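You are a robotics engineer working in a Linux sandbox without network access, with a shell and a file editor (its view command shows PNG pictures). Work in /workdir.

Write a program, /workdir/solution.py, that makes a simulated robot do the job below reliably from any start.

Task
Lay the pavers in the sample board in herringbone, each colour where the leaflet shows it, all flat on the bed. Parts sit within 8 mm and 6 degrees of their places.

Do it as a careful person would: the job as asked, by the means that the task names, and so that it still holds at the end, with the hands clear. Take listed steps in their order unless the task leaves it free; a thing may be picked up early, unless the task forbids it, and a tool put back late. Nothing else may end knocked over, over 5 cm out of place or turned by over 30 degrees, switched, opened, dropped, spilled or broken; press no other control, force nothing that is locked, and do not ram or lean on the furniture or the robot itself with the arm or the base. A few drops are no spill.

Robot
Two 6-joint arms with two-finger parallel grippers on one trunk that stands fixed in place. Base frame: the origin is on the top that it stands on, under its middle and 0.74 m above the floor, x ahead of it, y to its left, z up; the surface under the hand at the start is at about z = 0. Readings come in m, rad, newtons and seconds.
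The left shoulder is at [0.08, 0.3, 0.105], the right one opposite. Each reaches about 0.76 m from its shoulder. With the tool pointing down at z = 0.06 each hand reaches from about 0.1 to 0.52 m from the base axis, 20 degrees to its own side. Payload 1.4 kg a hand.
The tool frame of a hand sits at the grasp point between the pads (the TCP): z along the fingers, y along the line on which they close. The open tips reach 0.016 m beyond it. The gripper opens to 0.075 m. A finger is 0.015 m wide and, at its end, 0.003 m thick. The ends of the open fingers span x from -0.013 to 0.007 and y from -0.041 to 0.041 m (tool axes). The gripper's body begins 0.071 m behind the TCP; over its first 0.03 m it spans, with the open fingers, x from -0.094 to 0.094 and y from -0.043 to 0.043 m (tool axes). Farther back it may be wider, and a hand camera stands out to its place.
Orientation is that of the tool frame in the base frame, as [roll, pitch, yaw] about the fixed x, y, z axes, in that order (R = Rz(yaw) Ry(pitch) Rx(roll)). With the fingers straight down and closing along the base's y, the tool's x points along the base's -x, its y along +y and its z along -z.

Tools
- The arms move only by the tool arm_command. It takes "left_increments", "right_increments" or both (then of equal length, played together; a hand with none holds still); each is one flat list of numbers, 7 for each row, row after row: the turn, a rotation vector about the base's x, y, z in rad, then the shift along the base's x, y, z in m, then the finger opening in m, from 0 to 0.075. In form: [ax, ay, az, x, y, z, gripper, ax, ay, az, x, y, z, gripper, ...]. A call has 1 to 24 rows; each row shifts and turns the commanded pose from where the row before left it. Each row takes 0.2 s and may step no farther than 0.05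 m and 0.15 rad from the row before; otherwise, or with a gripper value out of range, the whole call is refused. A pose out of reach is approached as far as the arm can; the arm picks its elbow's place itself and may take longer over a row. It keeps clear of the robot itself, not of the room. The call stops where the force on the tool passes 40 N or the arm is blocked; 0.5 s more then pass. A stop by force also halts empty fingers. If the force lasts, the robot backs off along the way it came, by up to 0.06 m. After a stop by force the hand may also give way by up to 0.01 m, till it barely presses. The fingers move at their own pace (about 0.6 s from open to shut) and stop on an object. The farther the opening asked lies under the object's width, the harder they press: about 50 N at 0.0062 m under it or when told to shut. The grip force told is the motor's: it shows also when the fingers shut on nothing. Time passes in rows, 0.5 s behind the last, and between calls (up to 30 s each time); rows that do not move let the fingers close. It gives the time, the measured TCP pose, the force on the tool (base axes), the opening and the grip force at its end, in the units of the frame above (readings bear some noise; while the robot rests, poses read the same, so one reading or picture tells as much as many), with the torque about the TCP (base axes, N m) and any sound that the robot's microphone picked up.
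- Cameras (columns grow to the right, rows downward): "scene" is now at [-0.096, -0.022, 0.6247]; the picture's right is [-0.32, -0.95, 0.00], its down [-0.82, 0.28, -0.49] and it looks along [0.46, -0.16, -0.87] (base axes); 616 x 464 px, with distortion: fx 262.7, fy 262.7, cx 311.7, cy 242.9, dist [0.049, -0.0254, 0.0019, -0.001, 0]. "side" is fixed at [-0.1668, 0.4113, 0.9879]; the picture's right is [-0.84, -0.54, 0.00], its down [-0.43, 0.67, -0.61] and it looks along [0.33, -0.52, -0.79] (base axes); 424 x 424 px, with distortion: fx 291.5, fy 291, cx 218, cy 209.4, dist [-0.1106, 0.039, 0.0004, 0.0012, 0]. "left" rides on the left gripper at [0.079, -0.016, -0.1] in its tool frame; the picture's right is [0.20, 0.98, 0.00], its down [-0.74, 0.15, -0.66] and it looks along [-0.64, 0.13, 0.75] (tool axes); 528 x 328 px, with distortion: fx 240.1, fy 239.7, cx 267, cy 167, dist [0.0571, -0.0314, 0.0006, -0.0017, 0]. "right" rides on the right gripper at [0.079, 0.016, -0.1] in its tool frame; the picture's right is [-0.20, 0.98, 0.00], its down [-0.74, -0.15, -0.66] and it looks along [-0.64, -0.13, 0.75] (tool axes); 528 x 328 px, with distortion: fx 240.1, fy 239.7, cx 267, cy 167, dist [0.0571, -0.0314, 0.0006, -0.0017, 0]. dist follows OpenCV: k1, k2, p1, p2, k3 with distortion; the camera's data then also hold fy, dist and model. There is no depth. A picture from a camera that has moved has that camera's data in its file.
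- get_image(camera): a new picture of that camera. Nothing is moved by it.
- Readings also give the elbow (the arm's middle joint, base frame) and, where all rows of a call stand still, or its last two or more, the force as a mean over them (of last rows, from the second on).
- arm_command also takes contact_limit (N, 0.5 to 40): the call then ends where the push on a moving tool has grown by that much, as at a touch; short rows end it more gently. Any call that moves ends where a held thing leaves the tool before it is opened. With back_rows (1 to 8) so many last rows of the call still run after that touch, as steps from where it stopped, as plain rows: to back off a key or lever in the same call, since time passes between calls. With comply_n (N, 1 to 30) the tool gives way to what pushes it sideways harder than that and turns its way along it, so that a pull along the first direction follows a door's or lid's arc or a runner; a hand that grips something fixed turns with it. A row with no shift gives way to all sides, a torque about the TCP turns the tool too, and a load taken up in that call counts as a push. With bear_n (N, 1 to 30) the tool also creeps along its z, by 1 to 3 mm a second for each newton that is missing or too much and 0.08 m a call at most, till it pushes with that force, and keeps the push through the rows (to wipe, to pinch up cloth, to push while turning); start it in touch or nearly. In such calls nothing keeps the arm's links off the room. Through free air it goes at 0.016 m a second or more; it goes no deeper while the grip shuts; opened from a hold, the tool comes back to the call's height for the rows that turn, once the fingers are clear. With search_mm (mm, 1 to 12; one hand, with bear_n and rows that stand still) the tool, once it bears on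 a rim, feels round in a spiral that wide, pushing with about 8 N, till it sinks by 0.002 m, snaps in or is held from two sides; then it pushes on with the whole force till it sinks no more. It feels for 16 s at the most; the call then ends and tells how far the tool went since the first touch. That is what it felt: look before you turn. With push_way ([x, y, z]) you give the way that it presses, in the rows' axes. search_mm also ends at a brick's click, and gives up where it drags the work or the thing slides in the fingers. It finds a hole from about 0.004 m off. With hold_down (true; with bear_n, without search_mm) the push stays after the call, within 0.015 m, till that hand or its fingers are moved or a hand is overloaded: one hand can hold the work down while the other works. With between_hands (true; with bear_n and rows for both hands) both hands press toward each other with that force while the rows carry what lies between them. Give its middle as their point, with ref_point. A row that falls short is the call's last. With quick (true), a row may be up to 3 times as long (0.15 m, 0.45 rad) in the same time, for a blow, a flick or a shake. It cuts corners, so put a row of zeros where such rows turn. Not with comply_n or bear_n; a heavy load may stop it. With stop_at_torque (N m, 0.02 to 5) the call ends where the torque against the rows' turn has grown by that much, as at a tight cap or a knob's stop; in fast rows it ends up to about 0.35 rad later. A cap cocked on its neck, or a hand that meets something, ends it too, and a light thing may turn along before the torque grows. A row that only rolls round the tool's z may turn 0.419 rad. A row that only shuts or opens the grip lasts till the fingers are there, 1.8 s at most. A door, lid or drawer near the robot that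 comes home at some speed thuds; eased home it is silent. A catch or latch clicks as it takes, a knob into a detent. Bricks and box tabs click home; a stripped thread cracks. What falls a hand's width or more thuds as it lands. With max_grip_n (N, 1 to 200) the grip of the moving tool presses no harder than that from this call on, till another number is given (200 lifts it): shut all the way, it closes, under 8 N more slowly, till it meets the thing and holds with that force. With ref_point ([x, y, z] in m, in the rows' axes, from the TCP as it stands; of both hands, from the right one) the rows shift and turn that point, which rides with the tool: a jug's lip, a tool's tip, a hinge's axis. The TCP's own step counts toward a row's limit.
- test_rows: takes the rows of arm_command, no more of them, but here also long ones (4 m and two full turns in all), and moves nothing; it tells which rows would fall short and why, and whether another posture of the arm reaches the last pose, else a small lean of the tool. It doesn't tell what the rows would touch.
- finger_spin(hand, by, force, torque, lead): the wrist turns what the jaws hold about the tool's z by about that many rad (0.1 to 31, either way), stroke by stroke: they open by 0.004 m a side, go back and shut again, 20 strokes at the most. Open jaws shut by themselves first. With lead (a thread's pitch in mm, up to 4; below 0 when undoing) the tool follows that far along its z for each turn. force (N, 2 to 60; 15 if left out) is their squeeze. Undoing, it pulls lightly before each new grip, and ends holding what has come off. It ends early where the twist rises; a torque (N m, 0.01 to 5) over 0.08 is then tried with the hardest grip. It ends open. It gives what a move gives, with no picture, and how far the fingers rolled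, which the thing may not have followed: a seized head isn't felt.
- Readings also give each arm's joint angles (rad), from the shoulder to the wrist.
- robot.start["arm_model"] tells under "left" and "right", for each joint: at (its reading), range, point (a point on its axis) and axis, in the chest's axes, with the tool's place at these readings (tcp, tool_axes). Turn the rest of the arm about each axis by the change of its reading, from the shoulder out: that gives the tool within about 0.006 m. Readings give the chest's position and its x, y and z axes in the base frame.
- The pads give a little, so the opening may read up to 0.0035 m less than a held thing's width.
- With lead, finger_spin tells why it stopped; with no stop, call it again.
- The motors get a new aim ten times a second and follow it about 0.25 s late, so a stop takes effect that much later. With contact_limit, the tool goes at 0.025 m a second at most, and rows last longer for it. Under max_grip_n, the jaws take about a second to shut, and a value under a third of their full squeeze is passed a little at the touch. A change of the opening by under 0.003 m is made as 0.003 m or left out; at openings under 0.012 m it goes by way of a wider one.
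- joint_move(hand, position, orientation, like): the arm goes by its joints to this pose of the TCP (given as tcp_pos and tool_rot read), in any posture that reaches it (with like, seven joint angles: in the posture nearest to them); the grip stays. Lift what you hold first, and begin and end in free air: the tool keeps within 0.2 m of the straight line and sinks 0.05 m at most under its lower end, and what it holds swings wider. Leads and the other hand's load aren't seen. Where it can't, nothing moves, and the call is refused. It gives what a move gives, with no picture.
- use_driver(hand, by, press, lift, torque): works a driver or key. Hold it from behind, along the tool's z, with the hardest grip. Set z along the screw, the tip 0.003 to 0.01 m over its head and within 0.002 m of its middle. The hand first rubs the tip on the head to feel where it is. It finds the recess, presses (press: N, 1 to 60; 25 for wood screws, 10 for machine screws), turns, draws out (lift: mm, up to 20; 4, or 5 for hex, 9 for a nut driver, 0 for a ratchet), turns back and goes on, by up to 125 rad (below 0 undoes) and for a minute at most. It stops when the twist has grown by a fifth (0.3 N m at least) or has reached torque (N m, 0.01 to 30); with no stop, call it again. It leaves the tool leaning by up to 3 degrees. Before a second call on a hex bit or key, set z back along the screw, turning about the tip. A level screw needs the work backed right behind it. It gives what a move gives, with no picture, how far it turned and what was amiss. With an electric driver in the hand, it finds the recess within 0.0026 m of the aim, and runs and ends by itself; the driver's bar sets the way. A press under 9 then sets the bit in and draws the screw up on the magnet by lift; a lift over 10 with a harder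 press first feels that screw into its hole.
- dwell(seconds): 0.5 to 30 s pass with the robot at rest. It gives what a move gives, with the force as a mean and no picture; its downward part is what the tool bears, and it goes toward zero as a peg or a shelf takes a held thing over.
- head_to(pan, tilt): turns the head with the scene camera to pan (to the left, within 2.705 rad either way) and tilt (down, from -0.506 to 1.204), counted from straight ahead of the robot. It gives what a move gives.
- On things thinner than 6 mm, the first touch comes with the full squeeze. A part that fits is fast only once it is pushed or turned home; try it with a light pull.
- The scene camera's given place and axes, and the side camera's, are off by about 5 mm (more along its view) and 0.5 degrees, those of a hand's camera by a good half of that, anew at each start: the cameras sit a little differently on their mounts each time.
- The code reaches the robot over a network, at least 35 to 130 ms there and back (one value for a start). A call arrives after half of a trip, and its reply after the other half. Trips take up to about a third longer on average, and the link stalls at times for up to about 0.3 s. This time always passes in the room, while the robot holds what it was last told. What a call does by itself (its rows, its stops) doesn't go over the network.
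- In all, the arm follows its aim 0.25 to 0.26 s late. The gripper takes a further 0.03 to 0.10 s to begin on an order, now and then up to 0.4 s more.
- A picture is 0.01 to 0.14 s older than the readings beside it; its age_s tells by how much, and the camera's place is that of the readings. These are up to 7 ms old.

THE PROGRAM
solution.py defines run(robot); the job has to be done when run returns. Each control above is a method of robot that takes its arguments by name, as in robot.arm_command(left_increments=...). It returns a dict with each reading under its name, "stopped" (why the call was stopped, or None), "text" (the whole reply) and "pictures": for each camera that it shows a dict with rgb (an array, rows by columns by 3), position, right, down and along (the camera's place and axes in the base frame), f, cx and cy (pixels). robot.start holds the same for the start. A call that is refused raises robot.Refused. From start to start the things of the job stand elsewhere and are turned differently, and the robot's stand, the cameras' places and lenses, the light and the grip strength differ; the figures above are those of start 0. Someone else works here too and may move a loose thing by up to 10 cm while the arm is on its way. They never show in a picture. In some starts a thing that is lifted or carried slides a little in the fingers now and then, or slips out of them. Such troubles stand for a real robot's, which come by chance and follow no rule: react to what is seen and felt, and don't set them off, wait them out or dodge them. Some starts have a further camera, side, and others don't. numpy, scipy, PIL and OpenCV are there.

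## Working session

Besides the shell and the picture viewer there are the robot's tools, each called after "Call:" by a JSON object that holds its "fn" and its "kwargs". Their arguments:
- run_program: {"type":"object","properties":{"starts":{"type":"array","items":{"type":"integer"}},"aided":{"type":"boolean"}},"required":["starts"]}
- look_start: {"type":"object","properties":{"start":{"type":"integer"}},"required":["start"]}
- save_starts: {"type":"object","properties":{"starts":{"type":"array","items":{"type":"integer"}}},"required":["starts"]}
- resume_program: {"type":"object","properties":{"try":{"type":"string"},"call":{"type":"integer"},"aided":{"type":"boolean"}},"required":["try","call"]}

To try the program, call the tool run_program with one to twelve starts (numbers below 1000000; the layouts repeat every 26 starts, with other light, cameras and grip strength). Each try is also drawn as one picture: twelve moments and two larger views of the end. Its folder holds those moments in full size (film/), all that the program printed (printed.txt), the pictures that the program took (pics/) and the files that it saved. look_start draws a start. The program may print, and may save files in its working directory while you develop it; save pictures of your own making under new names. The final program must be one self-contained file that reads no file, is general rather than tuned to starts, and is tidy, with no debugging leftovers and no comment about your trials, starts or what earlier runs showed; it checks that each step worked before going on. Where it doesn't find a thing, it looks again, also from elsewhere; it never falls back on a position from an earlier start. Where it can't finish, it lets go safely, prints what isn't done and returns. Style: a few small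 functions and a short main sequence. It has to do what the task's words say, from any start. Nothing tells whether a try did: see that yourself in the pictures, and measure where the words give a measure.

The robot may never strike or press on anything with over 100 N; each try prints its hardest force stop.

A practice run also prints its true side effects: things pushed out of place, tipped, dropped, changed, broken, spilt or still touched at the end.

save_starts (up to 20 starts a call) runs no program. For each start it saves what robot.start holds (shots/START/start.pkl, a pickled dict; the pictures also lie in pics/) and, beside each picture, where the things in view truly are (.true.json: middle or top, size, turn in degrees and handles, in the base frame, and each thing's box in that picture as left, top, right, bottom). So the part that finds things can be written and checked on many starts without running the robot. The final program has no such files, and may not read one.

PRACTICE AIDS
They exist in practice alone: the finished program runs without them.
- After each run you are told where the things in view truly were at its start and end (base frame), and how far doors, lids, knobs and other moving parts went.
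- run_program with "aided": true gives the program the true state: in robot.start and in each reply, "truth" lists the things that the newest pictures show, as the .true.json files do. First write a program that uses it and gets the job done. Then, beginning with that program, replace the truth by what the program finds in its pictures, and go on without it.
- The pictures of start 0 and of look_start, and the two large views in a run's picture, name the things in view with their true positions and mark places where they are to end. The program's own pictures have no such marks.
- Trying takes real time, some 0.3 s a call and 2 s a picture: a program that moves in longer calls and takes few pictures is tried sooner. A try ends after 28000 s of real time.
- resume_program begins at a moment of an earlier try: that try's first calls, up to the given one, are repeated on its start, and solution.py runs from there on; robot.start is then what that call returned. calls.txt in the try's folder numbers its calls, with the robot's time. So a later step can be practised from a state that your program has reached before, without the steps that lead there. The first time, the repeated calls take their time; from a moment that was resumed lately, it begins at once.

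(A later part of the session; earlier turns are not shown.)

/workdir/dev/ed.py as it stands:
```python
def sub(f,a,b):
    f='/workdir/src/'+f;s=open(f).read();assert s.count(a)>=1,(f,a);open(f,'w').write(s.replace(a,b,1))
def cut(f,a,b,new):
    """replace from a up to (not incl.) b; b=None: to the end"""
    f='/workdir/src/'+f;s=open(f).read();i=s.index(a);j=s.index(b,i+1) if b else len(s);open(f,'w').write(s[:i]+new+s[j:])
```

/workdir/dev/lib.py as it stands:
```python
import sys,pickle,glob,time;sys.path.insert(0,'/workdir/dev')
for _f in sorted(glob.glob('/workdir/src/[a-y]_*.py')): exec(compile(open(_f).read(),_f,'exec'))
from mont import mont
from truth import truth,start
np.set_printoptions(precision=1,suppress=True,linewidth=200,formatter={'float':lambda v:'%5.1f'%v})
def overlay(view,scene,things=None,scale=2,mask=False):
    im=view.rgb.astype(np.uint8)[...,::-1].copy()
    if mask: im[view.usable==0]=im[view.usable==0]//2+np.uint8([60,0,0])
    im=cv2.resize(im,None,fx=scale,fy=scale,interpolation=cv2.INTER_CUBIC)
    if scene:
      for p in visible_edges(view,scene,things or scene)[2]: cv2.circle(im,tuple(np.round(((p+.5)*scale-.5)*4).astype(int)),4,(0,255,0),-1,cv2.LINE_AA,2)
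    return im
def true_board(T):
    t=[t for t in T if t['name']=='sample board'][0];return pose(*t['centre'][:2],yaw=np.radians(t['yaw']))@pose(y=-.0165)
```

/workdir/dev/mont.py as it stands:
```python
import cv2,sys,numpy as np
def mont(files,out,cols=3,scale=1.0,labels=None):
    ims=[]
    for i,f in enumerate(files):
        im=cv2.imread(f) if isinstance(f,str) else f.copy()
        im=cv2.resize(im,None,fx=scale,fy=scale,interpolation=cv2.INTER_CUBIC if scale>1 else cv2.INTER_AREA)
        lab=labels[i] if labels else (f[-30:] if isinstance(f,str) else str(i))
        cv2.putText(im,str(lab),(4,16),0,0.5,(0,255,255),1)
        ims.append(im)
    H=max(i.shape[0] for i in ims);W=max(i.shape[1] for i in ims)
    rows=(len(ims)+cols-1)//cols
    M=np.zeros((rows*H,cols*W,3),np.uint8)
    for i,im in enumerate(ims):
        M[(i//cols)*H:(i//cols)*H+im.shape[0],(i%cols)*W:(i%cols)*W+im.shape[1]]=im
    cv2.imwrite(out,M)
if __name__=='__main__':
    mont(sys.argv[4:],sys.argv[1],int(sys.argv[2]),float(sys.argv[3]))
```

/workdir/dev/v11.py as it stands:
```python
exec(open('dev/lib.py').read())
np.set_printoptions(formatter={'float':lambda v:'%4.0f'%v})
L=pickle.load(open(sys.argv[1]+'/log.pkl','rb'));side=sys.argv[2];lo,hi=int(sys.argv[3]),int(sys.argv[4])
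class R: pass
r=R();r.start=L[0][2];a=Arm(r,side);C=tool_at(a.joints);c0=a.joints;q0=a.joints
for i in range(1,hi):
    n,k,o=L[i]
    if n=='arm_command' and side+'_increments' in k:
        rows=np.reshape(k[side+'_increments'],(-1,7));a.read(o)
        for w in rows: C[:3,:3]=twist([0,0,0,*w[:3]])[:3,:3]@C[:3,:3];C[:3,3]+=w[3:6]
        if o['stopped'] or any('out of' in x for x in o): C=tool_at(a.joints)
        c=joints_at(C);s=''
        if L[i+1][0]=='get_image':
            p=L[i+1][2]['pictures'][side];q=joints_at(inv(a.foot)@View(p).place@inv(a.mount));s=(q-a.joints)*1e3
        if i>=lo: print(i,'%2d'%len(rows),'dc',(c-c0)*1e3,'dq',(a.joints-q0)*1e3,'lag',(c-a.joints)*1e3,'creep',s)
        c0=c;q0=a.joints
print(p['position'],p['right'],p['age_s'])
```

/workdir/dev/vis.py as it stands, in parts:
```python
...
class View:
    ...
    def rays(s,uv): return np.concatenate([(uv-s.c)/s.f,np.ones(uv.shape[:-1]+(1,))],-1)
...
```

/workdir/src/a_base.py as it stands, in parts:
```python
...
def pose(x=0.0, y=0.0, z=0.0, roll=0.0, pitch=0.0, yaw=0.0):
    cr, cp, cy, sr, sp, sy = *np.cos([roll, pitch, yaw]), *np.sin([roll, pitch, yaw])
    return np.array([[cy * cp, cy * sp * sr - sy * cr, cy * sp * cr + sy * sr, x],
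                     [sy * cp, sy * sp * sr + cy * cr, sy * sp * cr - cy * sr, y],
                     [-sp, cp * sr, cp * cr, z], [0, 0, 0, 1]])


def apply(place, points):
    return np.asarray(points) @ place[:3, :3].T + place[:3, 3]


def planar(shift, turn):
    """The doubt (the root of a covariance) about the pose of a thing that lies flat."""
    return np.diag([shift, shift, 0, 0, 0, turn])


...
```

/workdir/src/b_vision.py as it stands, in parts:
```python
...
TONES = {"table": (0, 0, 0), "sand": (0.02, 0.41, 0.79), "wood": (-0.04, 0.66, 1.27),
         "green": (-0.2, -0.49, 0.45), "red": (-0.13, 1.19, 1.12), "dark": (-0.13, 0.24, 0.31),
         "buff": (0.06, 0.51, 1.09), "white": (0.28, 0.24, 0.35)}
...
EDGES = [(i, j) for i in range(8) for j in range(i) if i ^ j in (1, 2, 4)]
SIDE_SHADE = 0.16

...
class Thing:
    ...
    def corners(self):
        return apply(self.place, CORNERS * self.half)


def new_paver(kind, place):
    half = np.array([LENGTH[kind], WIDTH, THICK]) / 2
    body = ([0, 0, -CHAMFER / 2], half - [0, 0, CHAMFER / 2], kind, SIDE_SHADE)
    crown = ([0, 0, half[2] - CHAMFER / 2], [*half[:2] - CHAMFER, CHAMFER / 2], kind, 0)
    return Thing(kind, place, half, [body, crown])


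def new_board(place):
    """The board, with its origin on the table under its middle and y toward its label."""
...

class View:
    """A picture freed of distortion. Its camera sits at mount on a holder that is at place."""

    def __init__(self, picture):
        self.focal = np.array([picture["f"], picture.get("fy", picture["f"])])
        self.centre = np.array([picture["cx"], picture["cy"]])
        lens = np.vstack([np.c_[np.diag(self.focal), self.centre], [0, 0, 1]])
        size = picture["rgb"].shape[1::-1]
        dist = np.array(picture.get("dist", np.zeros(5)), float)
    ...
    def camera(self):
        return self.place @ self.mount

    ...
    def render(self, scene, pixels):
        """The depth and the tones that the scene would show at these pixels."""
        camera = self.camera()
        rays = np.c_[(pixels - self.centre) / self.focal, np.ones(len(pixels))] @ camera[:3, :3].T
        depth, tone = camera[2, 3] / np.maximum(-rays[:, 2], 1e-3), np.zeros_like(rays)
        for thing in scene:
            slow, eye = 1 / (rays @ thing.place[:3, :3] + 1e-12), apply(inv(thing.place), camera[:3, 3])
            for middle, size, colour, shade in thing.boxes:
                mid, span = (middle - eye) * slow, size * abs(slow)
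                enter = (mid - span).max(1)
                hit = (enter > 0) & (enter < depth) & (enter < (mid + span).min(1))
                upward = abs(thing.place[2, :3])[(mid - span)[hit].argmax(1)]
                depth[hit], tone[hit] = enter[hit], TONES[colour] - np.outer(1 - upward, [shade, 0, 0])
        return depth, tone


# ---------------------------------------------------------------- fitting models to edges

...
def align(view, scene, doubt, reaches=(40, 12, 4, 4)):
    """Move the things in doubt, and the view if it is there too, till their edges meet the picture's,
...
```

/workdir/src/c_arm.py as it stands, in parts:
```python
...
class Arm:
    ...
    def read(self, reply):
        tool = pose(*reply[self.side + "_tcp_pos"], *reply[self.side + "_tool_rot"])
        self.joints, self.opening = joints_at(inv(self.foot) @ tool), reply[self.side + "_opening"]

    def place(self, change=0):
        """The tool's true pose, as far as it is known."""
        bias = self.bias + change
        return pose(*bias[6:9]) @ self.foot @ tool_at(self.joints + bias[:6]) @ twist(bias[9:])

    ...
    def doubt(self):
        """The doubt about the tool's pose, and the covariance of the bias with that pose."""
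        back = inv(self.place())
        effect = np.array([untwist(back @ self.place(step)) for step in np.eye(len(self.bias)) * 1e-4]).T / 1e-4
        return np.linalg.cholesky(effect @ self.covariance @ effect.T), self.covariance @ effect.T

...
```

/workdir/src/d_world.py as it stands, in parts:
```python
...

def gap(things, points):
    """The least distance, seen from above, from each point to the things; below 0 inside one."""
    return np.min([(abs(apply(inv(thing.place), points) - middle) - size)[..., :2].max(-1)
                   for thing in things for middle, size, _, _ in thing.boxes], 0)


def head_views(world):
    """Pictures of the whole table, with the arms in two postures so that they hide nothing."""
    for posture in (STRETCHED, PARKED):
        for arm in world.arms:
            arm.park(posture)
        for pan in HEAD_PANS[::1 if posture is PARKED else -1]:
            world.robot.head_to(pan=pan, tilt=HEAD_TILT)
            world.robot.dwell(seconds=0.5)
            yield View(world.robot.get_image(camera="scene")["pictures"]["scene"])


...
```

```bash
cd /workdir && python dev/v11.py runs/011_start19 left 205 234 | cut -c1-130; python dev/v11.py runs/011_start19 left 38 58 | cut -c1-130; sed -n '/^ 212/,/^ 220/p' runs/011_start19/trace.txt | cut -c1-170
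```

```text
205  3 dc [  -1   30  -13    6  -19    1] dq [  -1    3  -17    7   -1    1] lag [  -3   11  -24   13   -9    5] creep [   1   -0 
207  5 dc [  -0  339 -502  286 -288    0] dq [  -0  338 -500  278 -275    2] lag [  -3   12  -26   21  -22    3] creep 
208  9 dc [-410    0   -2    8  -12 -487] dq [-412    6  -16   17  -16 -467] lag [  -0    6  -13   12  -17  -17] creep 
209  8 dc [  14  557 -688 -126  222   -5] dq [   8  562 -696 -103  188  -15] lag [   6    1   -5  -11   17   -7] creep [   0   -1 
211  7 dc [   0   22   -0   -0    2   28] dq [   1   18    0   -5    7   12] lag [   5    4   -5   -6   13    8] creep [  -1    0 
213  6 dc [   0   13    0   -0  -25   -0] dq [  -0    3   -1   -2   -3    0] lag [   6   14   -4   -4  -10    8] creep [  -0   -0 
215  6 dc [  -0  -70  143  -80   -4    0] dq [  -0  -17  114  -72  -10    0] lag [   6  -40   25  -13   -4    8] creep [  -0    2 
217  8 dc [   0  -41   69  -74   24  -18] dq [   0  -41   72  -59    2   -0] lag [   5  -39   23  -27   18  -10] creep [  -1   -0 
219  5 dc [   0   -4    0  -17    5   -4] dq [  -1   -4   11  -26   11   -1] lag [   6  -39   12  -17   12  -14] creep [  -0   -2 
221  4 dc [   0    0   14  -18    7   -6] dq [   1   -5   17  -28    3   -9] lag [   5  -34    9   -7   17  -10] creep [  -0    0 
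223  4 dc [  -0   -0    8   -0    4   22] dq [   1    3    2   -3    0    3] lag [   5  -36   15   -4   21   10] creep [  -1   -2 
225  4 dc [   0   -4   10   -0    3    0] dq [  -0   -6   10   -9    1    2] lag [   5  -35   15    5   23    8] creep [  -0    1 
227  4 dc [   0   -3   10    0    3   -0] dq [   0   -4    7   -6    0    2] lag [   5  -35   18   10   26    6] creep [  -0   -1 
229  4 dc [   0   -3   10   -0    3  -17] dq [  -0   -5    9   -7    1   -1] lag [   5  -33   19   18   28  -10] creep [  -1   -2 
231  4 dc [   0   -4    9    0    3   -1] dq [   0  -10   17  -15    0   -1] lag [   5  -27   11   32   30  -11] creep [  -0   -0 
233  1 dc [   0    0    0    0    0    0] dq [  -2    1   -3   -1   -4    1] lag [   7  -28   14   33   34  -12] creep 
[   0   -0    0] [  -0    1   -0] 0.034
38  7 dc [ 402  -22 -101  131  175    0] dq [ 399  -29  -95  111  166   -0] lag [  -1  -22  -28   14   19   -3] creep 
39 21 dc [ 389   48   -6    4    9 2267] dq [ 381   17  -16    7   20 2246] lag [   8    9  -18   11    7   18] creep 
40  6 dc [   8  346 -377 -184   57    4] dq [  10  346 -369 -168   58   17] lag [   6   10  -26   -6    6    6] creep [  -0   -2  
42 13 dc [   9   73  -55   69   -0  -76] dq [   9   67  -58   49    0  -63] lag [   5   16  -23   14    6   -6] creep [  -0    1  
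44  6 dc [ -11   19    0    3    0   21] dq [  -3   14   -6    7    0    1] lag [  -3   21  -17   10    6   14] creep [  -1   -1  
46  5 dc [  -2   13   -0    0    0    7] dq [  -2   17   -4    5   -1   12] lag [  -2   16  -13    5    6    9] creep [  -0    0  
48  5 dc [   0   15  -10    0   -0  -18] dq [   1   12    1   -3    0   -5] lag [  -4   19  -24    8    6   -4] creep [  -0    1  
50  7 dc [  -3  -80  116  -98    4   -0] dq [  -2  -17   72  -74    1    1] lag [  -5  -44   20  -15    9   -6] creep [  -0   -1  
52  5 dc [  15  -20   39  -37    0  -10] dq [   5  -20   38  -35    1   -7] lag [   5  -45   20  -17    8   -8] creep [  -1   -3  
54  3 dc [   0    0    0    0    8   -2] dq [   0   -8   13  -12    3   -2] lag [   5  -36    7   -5   13   -8] creep [  -0   -0  
56  1 dc [   0    0    0    0    0    0] dq [   0   -0   -3    3    6    1] lag [   5  -36   10   -8    7   -9] creep 
57  6 dc [   0   62 -191  171    0   -0] dq [   1    9 -168  153    0   -2] lag [   4   17  -13   10    7   -7] creep 
[   0    0    0] [  -0    1   -0] 0.023
 212  292.4   align held [  0.0   0.0   0.0   0.0   0.0  -0.0] 0.78 sd [  0.0   0.0   0.0   0.0   0.0   0.0]
 212  292.4   align held [ -0.5  -0.0   0.2   0.0   0.1   0.0] 0.78 sd [  0.4   0.2   0.4   0.3   0.5   0.2]
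 212  292.4   align cam [ -0.0   0.0   0.0  -0.0  -0.1   0.1] 0.90 0.50 0.75 0.89 sd [  0.3   0.3   0.2   0.1   0.2   0.1]
 212  292.4 lower 46 err [  0.2   2.0  48.1  -0.7   0.4   0.1] miss 1.9 aim [-27.1  76.0] lag [5, 4, -5, -6, 13, 8]
 214  294.4   align held [  0.0  -0.0   0.0   0.0   0.0   0.0] 0.78 sd [  0.0   0.0   0.0   0.0   0.0   0.0]
 214  294.4   align held [ -0.9  -0.1   0.4   0.0   0.1  -0.0] 0.77 sd [  0.4   0.2   0.4   0.3   0.5   0.2]
 214  294.4   align cam [ -0.3   0.6  -0.2  -0.1  -0.0   0.0] 0.91 0.49 0.90 0.88 sd [  0.2   0.3   0.2   0.1   0.1   0.1]
 214  294.4 lower 41 err [  0.6   2.3  47.0  -0.8   0.4   0.1] miss 2.2 aim [-27.3  76.0] lag [6, 14, -4, -4, -10, 8]
 216  296.4   align held [  0.0   0.0   0.0   0.0  -0.0   0.0] 0.72 sd [  0.0   0.0   0.0   0.0   0.0   0.0]
 216  296.4   align held [ -1.5  -0.2   0.7  -0.1   0.0   0.1] 0.74 sd [  0.4   0.1   0.4   0.3   0.5   0.2]
 216  296.4   align cam [  0.3  -0.1   1.3  -0.2   0.2  -0.1] 0.89 0.84 0.90 0.89 sd [  0.2   0.3   0.2   0.1   0.1   0.1]
 216  296.4 lower 41 err [ -2.1  -4.2  24.2  -2.5   1.0   0.1] miss 4.9 aim [-27.4  76.0] lag [6, -40, 25, -13, -4, 8]
 218  298.8   align held [ -0.0  -0.0   0.0  -0.0  -0.0   0.0] 0.74 sd [  0.0   0.0   0.0   0.0   0.0   0.0]
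 218  298.8   align held [ -1.1  -0.1   0.5  -0.1   0.1   0.1] 0.74 sd [  0.4   0.1   0.4   0.3   0.5   0.2]
 218  298.8   align cam [  0.3  -0.1  -0.2   0.0   0.1  -0.1] 0.89 0.86 0.90 0.89 sd [  0.2   0.3   0.2   0.1   0.1   0.1]
 218  298.8 lower 26 err [ -2.1  -4.1  24.7  -1.2  -0.0   0.1] miss 4.5 aim [-27.6  76.0] lag [5, -39, 23, -27, 18, -10]
 220  300.6   align held [  0.0   0.0   0.0  -0.0   0.0  -0.0] 0.75 sd [  0.0   0.0   0.0   0.0   0.0   0.0]
```

```bash
cd /workdir/runs/011_start19 && ls | head -5; ls ov*c.jpg | tr '\n' ' ' | cut -c1-1500; cd /workdir; python dev/mont.py /tmp/a.png 2 0.9 runs/011_start19/ov0{194,237,314,323,398,444}c.jpg
```

```text
align.pkl
calls.txt
clear0024.png
clear0475.png
film
ov0029c.jpg ov0031c.jpg ov0033c.jpg ov0041c.jpg ov0043c.jpg ov0045c.jpg ov0047c.jpg ov0049c.jpg ov0051c.jpg ov0053c.jpg ov0055c.jpg ov0060c.jpg ov0066c.jpg ov0068c.jpg ov0070c.jpg ov0084c.jpg ov0090c.jpg ov0092c.jpg ov0094c.jpg ov0102c.jpg ov0104c.jpg ov0106c.jpg ov0108c.jpg ov0110c.jpg ov0112c.jpg ov0114c.jpg ov0116c.jpg ov0118c.jpg ov0120c.jpg ov0125c.jpg ov0131c.jpg ov0133c.jpg ov0135c.jpg ov0149c.jpg ov0155c.jpg ov0157c.jpg ov0159c.jpg ov0161c.jpg ov0163c.jpg ov0165c.jpg ov0167c.jpg ov0175c.jpg ov0177c.jpg ov0179c.jpg ov0181c.jpg ov0183c.jpg ov0185c.jpg ov0187c.jpg ov0189c.jpg ov0194c.jpg ov0198c.jpg ov0200c.jpg ov0202c.jpg ov0210c.jpg ov0212c.jpg ov0214c.jpg ov0216c.jpg ov0218c.jpg ov0220c.jpg ov0222c.jpg ov0224c.jpg ov0226c.jpg ov0228c.jpg ov0230c.jpg ov0232c.jpg ov0237c.jpg ov0243c.jpg ov0245c.jpg ov0247c.jpg ov0255c.jpg ov0257c.jpg ov0259c.jpg ov0261c.jpg ov0263c.jpg ov0265c.jpg ov0267c.jpg ov0269c.jpg ov0271c.jpg ov0276c.jpg ov0282c.jpg ov0284c.jpg ov0286c.jpg ov0288c.jpg ov0296c.jpg ov0298c.jpg ov0300c.jpg ov0302c.jpg ov0304c.jpg ov0306c.jpg ov0308c.jpg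 ov0310c.jpg ov0312c.jpg ov0314c.jpg ov0316c.jpg ov0318c.jpg ov0323c.jpg ov0329c.jpg ov0331c.jpg ov0333c.jpg ov0341c.jpg ov0343c.jpg ov0345c.jpg ov0347c.jpg ov0349c.jpg ov0351c.jpg ov0353c.jpg ov0355c.jpg ov0357c.jpg ov0362c.jpg ov0368c.jpg ov0370c.jpg ov0372c.jpg ov0380c.jpg ov0382c.jpg ov0384c.jpg ov0386c.jpg ov0388c.jpg ov0390c.jpg ov0392c.jpg ov0394c.jpg ov0396c.jpg ov0398c.jpg ov0400c.jpg ov0402c.jpg ov0407c.jpg 
```

View /tmp/a.png

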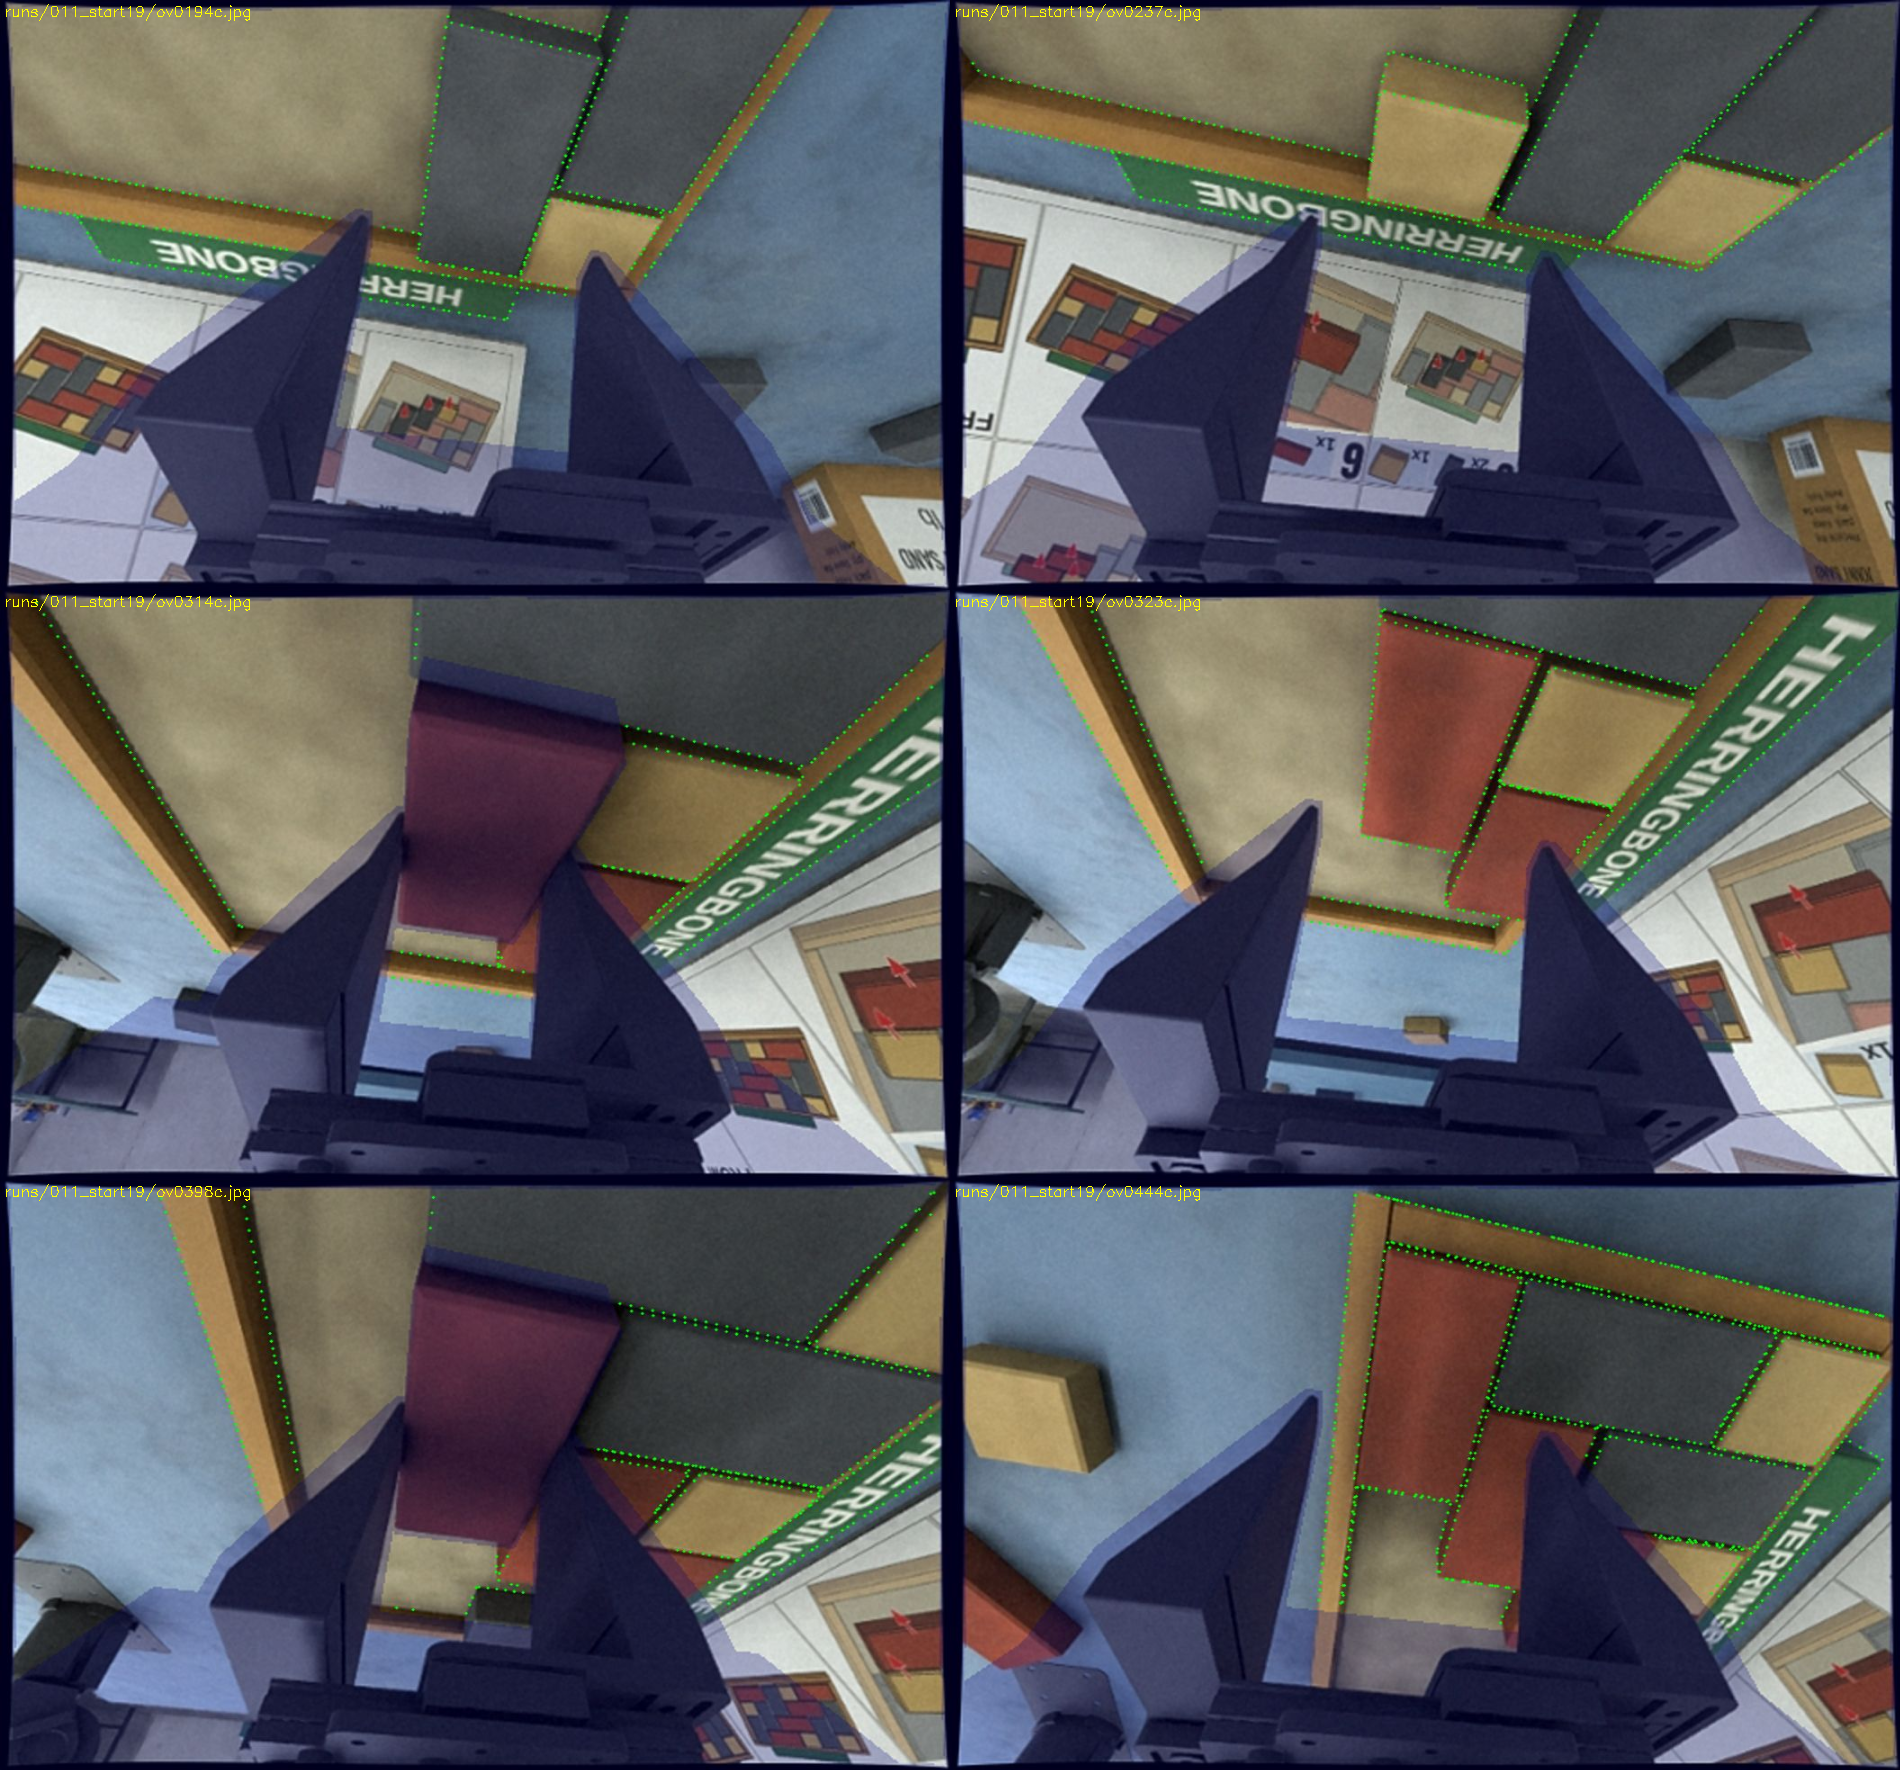

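```bash
cd /workdir && cat > dev/w1.py <<'E'
exec(open('dev/lib.py').read())
L=pickle.load(open('runs/011_start19/log.pkl','rb'))
ims=[]
for n,box in ((237,(200,0,440,150)),(323,(200,0,440,150)),(444,(200,0,440,150)),(444,(290,60,528,210))):
    v=View(L[n][2]['pictures']['left']);x0,y0,x1,y1=box
    im=(255*(v.rgb/255)**.6).astype(np.uint8)[y0:y1,x0:x1,::-1];ims.append(cv2.resize(im,(960,600),interpolation=cv2.INTER_CUBIC))
mont(ims,'/tmp/a.png',2,1)
E
python dev/w1.py
```

```text
(no output)
```

View /tmp/a.png

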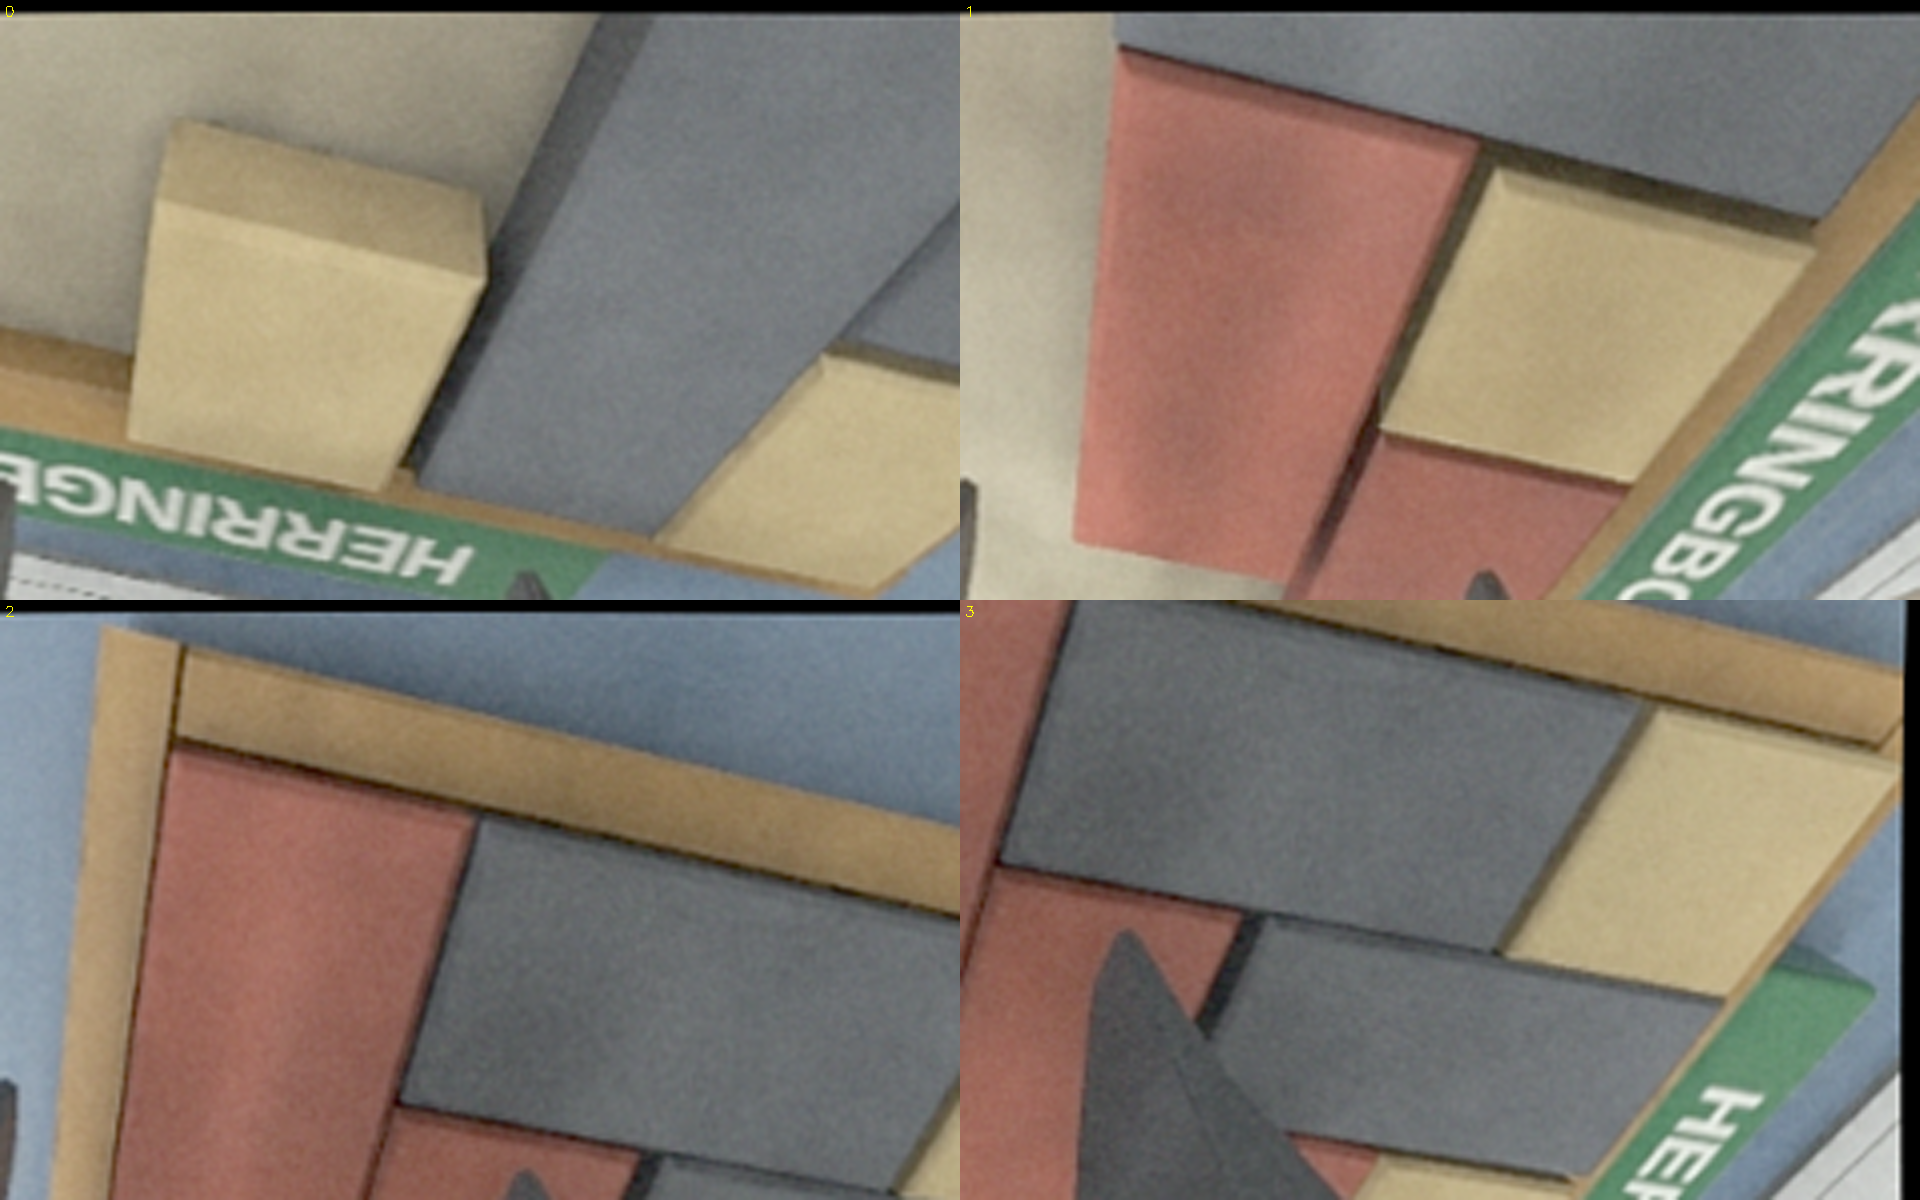

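```bash
cd /workdir/runs/011_start19 && ls | grep -v "^ov"; ls film | head -40; ls pics | head -8; ls pics | wc -l; du -sh .; df -h /workdir | tail -1; cat calls.txt | head -5; cat printed.txt | head
```

```text
align.pkl
calls.txt
clear0024.png
clear0475.png
film
film.png
log.pkl
pics
printed.txt
solution.py
trace.txt
00_0s.png
01_28s.png
02_58s.png
03_96s.png
04_136s.png
05_191s.png
06_299s.png
07_415s.png
08_539s.png
09_599s.png
10_616s.png
11_625s.png
000_left.json
000_left.png
000_right.json
000_right.png
000_scene.json
000_scene.png
000_side.json
000_side.png
332
160M	.
/dev/vda        252G  2.3G   79G   3% /
1 1.4 s arm_command
2 5.0 s arm_command
3 6.3 s arm_command
4 9.9 s arm_command
5 11.5 s head_to
Not done: drag; 9 of 14 pavers are laid.
cpu 49; 24:survey 15 + 0; 41:slid [  0.6   0.1  -0.9  -0.0  -2.3   0.0]; 84:relay True; 149:relay True; 185:slid [  0.1  -0.1  -0.2   0.0  -0.8   0.0]; 451:pick failed; 475:survey 5 + 9; 475:drag
```

```bash
cd /workdir && cat > dev/w2.py <<'E'
exec(open('dev/lib.py').read())
if len(sys.argv)>1: exec(open(sys.argv[1]).read())
run_='runs/011_start19'
L=pickle.load(open(run_+'/log.pkl','rb'));A=pickle.load(open(run_+'/align.pkl','rb'))
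TB=pose(.386,-.017,yaw=np.radians(-89))@pose(y=-.0165)
tr=[(.444,.114,91),(.366,.113,-179),(.421,.064,-179),(.447,.012,1),(.449,-.064,91),(.396,-.014,89),(.422,-.145,-178),(.34,.035,91),(.289,.085,-89)]
tr=np.array([apply(inv(TB),[x,y,0])[:2] for x,y,a in tr])
laid=[];E=[];ims=[];t0=time.time()
for a in A:
    sc=a['scene']
    if a['cam'] is None or sc[0][2] is None: continue
    o=L[a['n']][2];v=View(list(o['pictures'].values())[0]);v.mount=a['mount'];v.place=a['place'];v.usable=np.unpackbits(a['usable'])[:v.usable.size].reshape(v.usable.shape)
    board=new_board(sc[0][1]);ld=[s for s in sc[1:] if s[2] is not None];loose=[new_paver(s[0],s[1]) for s in sc[1:] if s[2] is None]
    new=len(ld)>len(laid)
    if new: laid.append(new_paver(ld[-1][0],ld[-1][1]));laid[-1].doubt=planar(.0015,.015)
    if globals().get('KAL'):
        for p in laid: 
            q=KAL[1] if new and gap([laid[-1]],p.corners()).min()<.01 else KAL[0]
            p.doubt=np.linalg.cholesky(p.doubt@p.doubt.T+planar(q,10*q)**2+1e-18*np.eye(6))
        d={v:a['cam'],board:planar(0,0),**{p:p.doubt for p in laid}}
    else: d={v:a['cam'],board:planar(0,0),**{p:s[2] for p,s in zip(laid,ld)}}
    f=align(v,[board]+laid+loose,d,*a['args'])
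    for p in laid: p.doubt=d[p]
    e=np.array([(inv(board.place)@p.place)[:2,3] for p in laid]).reshape(-1,2)-tr[:len(laid)]
    if len(laid): E.append(np.sqrt((e**2).sum(1).mean())*1e3)
    if new: print(a['n'],' '.join('%4.1f,%4.1f|'%tuple(x*1e3) for x in e),' '.join('%.2f'%x for x in f.values()))
    if a['n'] in(194,237,314,323,398,444): ims.append(overlay(v,[board]+laid,mask=True))
print('mean %.2f max %.2f'%(np.mean(E),np.max(E)),time.time()-t0);mont(ims,'/tmp/a.png',2,.9)
E
python dev/w2.py; echo "KAL=(.0002,.001)" > /tmp/k.py; python dev/w2.py /tmp/k.py
```

```text
60  0.9, 1.5| 0.91 0.89
125  1.3, 2.8|  0.5, 1.1| 0.91 0.86 0.88
194  0.1, 1.9| -1.9,-0.5|  0.7,-2.2| 0.92 0.89 0.91 0.90
237  0.7, 1.3| -2.7,-0.6| -1.7,-2.2|  1.6, 1.2| 0.87 0.58 0.67 0.87 0.71
276 -1.0, 0.4| -2.3,-0.9| -0.9,-3.3|  1.1, 0.9|  1.7, 0.6| 0.87 0.81 0.67 0.63 0.87 0.84
323 -1.0, 0.4| -2.3,-0.9| -0.1,-2.7|  1.8, 0.7|  2.3, 0.6|  1.4,-2.0| 0.86 0.00 0.00 0.91 0.86 0.88 0.78
362 -1.0, 0.4| -2.3,-0.9| -0.1,-2.7|  0.8, 1.1|  1.2, 1.4| -0.2,-1.3|  0.6, 1.1| 0.91 0.00 0.00 0.00 0.90 0.71 0.91 0.86
407 -2.0, 1.3| -1.7,-0.8|  0.6, 0.6| -0.1, 1.2|  0.8, 1.4|  1.3,-0.2|  1.8, 0.1| -1.4,-0.4| 0.89 0.92 0.92 0.76 0.75 0.83 0.79 0.82 0.85
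444  0.3, 1.5|  0.3, 0.2|  3.7, 0.9|  1.7,-1.1|  0.9, 1.6|  3.8, 1.1|  1.8, 0.1|  0.3, 0.7|  0.1,-0.8| 0.78 0.77 0.75 0.83 0.75 0.00 0.37 0.00 0.68 0.83
mean 2.06 max 2.47 9.156772136688232
60  0.8, 1.6| 0.92 0.89
125  1.2, 2.7|  0.4, 1.0| 0.91 0.88 0.88
194  0.1, 1.9| -1.9,-0.5|  0.8,-2.2| 0.92 0.90 0.91 0.90
237  0.2, 1.7| -2.3, 0.0| -1.4,-2.0|  1.9, 1.6| 0.87 0.56 0.62 0.88 0.76
276 -0.5, 1.0| -2.3,-0.3| -0.6,-2.2|  1.3, 0.9|  1.7, 0.7| 0.86 0.76 0.59 0.59 0.91 0.86
323 -0.5, 1.0| -2.3,-0.3|  0.4,-2.7|  2.3, 0.6|  2.5, 0.7|  0.1,-2.0| 0.86 0.00 0.00 0.91 0.87 0.89 0.70
362 -0.5, 1.0| -2.3,-0.3|  0.4,-2.7|  2.0, 1.3|  1.3, 1.7| -0.3,-0.7|  0.6, 1.4| 0.91 0.00 0.00 0.00 0.87 0.72 0.91 0.84
407 -1.7, 1.4| -1.3,-0.6|  1.0, 0.6|  0.3, 1.3|  1.2, 1.6| -0.2,-0.1|  1.6, 0.4|  0.5,-0.4| 0.89 0.90 0.91 0.79 0.77 0.86 0.78 0.83 0.84
444  0.3, 1.5|  1.7, 0.3|  2.0, 0.7|  1.6, 1.1|  1.3, 1.7|  0.7, 1.0|  1.6, 0.4|  0.4, 0.8|  0.1,-0.8| 0.78 0.76 0.68 0.68 0.37 0.00 0.54 0.00 0.86 0.84
mean 1.96 max 2.29 9.180121898651123
```

```bash
cd /workdir && cat > /tmp/e.py <<'E'
exec(open('dev/ed.py').read())
cut('d_world.py','def gap(','def head_views','')
sub('b_vision.py','class View:','''def gap(things, points, axes=2):
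    """The least distance from each point to the things, from above or in space; below 0 inside one."""
    return np.min([(abs(apply(inv(thing.place), points) - middle) - size)[..., :axes].max(-1)
                   for thing in things for middle, size, _, _ in thing.boxes], 0)


class View:''')
cut('b_vision.py','        depth, tone = camera[2, 3]','# ---------------------------------------------------------------- fitting','''        depth = camera[2, 3] / np.maximum(-rays[:, 2], 1e-3)
        tone, faces = np.zeros_like(rays), np.zeros_like(rays)
        for thing in scene:
            slow, eye = 1 / (rays @ thing.place[:3, :3] + 1e-12), apply(inv(thing.place), camera[:3, 3])
            for middle, size, colour, shade in thing.boxes:
                mid, span = (middle - eye) * slow, size * abs(slow)
                enter = (mid - span).max(1)
                hit = (enter > 0) & (enter < depth) & (enter < (mid + span).min(1))
                face = (np.eye(3)[(mid - span)[hit].argmax(1)] * -np.sign(slow[hit])) @ thing.place[:3, :3].T
                depth[hit], faces[hit] = enter[hit], face * (shade > 0)
                tone[hit] = TONES[colour] - np.outer(1 - abs(face[:, 2]), [shade, 0, 0])
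        in_joint = faces.any(1) & (gap(scene, camera[:3, 3] + rays * depth[:, None] + 0.007 * faces, 3) < 0)
        tone[in_joint] = (1 - JW) * tone[in_joint] + JW * BLACK
        return depth, tone


''')
sub('b_vision.py','SIDE_SHADE = 0.16','SIDE_SHADE, BLACK = 0.16, np.array([-0.8, 0.24, 0.31])\nJW = 0.3')
E
python /tmp/e.py; for j in 0.15 0.3 0.5; do echo "KAL=(.0002,.001);JW=$j" > /tmp/k.py; python dev/w2.py /tmp/k.py | cut -c1-150; done
```

```text
60  0.9, 1.6| 0.91 0.87
125  1.1, 2.6|  0.0, 1.0| 0.90 0.89 0.89
194  0.1, 1.9| -1.9,-0.4|  0.7,-2.3| 0.92 0.84 0.90 0.90
237  0.3, 1.7| -2.3, 0.0| -1.7,-2.1|  1.5, 1.5| 0.87 0.61 0.58 0.90 0.78
276 -0.5, 1.0| -2.2,-0.3| -0.9,-2.5|  1.2, 0.9|  1.7, 0.7| 0.86 0.81 0.69 0.62 0.90 0.86
323 -0.5, 1.0| -2.2,-0.3|  0.4,-2.7|  2.3, 0.7|  2.5, 0.6|  0.1,-2.0| 0.87 0.00 0.00 0.92 0.85 0.89 0.83
362 -0.5, 1.0| -2.2,-0.3|  0.4,-2.7|  1.9, 1.3|  1.3, 1.7| -0.3,-0.7|  0.7, 1.4| 0.91 0.00 0.00 0.00 0.83 0.71 0.90 0.83
407 -1.6, 1.3| -1.2,-0.8|  1.1, 0.5|  0.3, 1.3|  1.3, 1.6| -0.2,-0.2|  1.4, 0.4| -1.0,-0.5| 0.89 0.89 0.92 0.77 0.72 0.83 0.80 0.82 0.90
444  0.3, 1.4|  0.4, 0.1|  2.0, 0.7|  1.6, 1.0|  1.3, 1.6|  0.3, 1.0|  1.4, 0.4|  0.3, 0.6|  0.1,-0.8| 0.80 0.72 0.75 0.68 0.50 0.00 0.54 0.00 0.72 0.
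mean 1.96 max 2.41 10.899031162261963
60  0.9, 1.6| 0.91 0.87
125  1.1, 2.6|  0.2, 1.1| 0.91 0.89 0.89
194  0.1, 1.9| -1.9,-0.4|  0.7,-2.2| 0.92 0.87 0.92 0.91
237  0.3, 1.7| -2.2, 0.0| -1.7,-2.0|  1.5, 1.6| 0.87 0.60 0.56 0.87 0.77
276 -0.5, 1.0| -2.3,-0.4| -0.8,-2.4|  1.2, 1.0|  1.7, 0.7| 0.86 0.81 0.55 0.61 0.91 0.87
323 -0.5, 1.0| -2.3,-0.4|  0.4,-2.7|  2.3, 0.6|  2.5, 0.7|  0.1,-2.0| 0.87 0.00 0.00 0.92 0.83 0.88 0.84
362 -0.5, 1.0| -2.3,-0.4|  0.4,-2.7|  1.9, 1.3|  1.3, 1.7| -0.3,-0.7|  0.7, 1.4| 0.91 0.00 0.00 0.00 0.82 0.70 0.88 0.83
407 -1.5, 1.2| -1.1,-0.8|  0.9, 0.5|  0.3, 1.3|  1.2, 1.6| -0.2,-0.2|  1.5, 0.3| -1.0,-0.4| 0.90 0.88 0.92 0.74 0.69 0.83 0.78 0.84 0.89
444  0.4, 1.5|  0.4, 0.2|  2.0, 0.7|  1.6, 0.9|  1.3, 1.7| -0.2, 0.9|  1.5, 0.3|  0.2, 0.6|  0.1,-0.6| 0.79 0.65 0.73 0.66 0.46 0.00 0.55 0.00 0.71 0.
mean 1.96 max 2.39 10.522591829299927
60  1.0, 1.6| 0.91 0.85
125  1.2, 2.6|  0.3, 1.0| 0.90 0.89 0.88
194  0.1, 1.9| -1.9,-0.4|  0.8,-2.2| 0.92 0.88 0.91 0.91
237  0.2, 1.7| -2.3, 0.0| -1.5,-2.0|  1.7, 1.6| 0.87 0.53 0.56 0.87 0.75
276 -0.5, 0.9| -2.3,-0.5| -0.8,-1.6|  1.2, 0.9|  1.6, 0.6| 0.88 0.82 0.52 0.59 0.87 0.84
323 -0.5, 0.9| -2.3,-0.5|  0.4,-2.7|  2.3, 0.7|  2.4, 0.7|  0.1,-2.0| 0.88 0.00 0.00 0.92 0.80 0.86 0.83
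362 -0.5, 0.9| -2.3,-0.5|  0.4,-2.7|  1.8, 1.3|  1.3, 1.8| -0.3,-0.7|  0.7, 1.4| 0.91 0.00 0.00 0.00 0.78 0.64 0.82 0.84
407 -1.5, 1.2| -1.1,-0.8|  0.7, 0.5|  0.3, 1.3|  1.2, 1.5| -0.3,-0.2|  1.4, 0.4| -1.0,-0.5| 0.89 0.86 0.91 0.69 0.71 0.87 0.74 0.84 0.87
444  0.3, 1.5|  0.3, 0.2|  2.0, 0.7|  1.6, 0.9|  1.3, 1.5| -0.4, 1.0|  1.4, 0.4|  0.1, 0.5|  0.1,-0.5| 0.76 0.70 0.76 0.65 0.53 0.00 0.37 0.00 0.75 0.
mean 1.95 max 2.42 10.77326488494873
```

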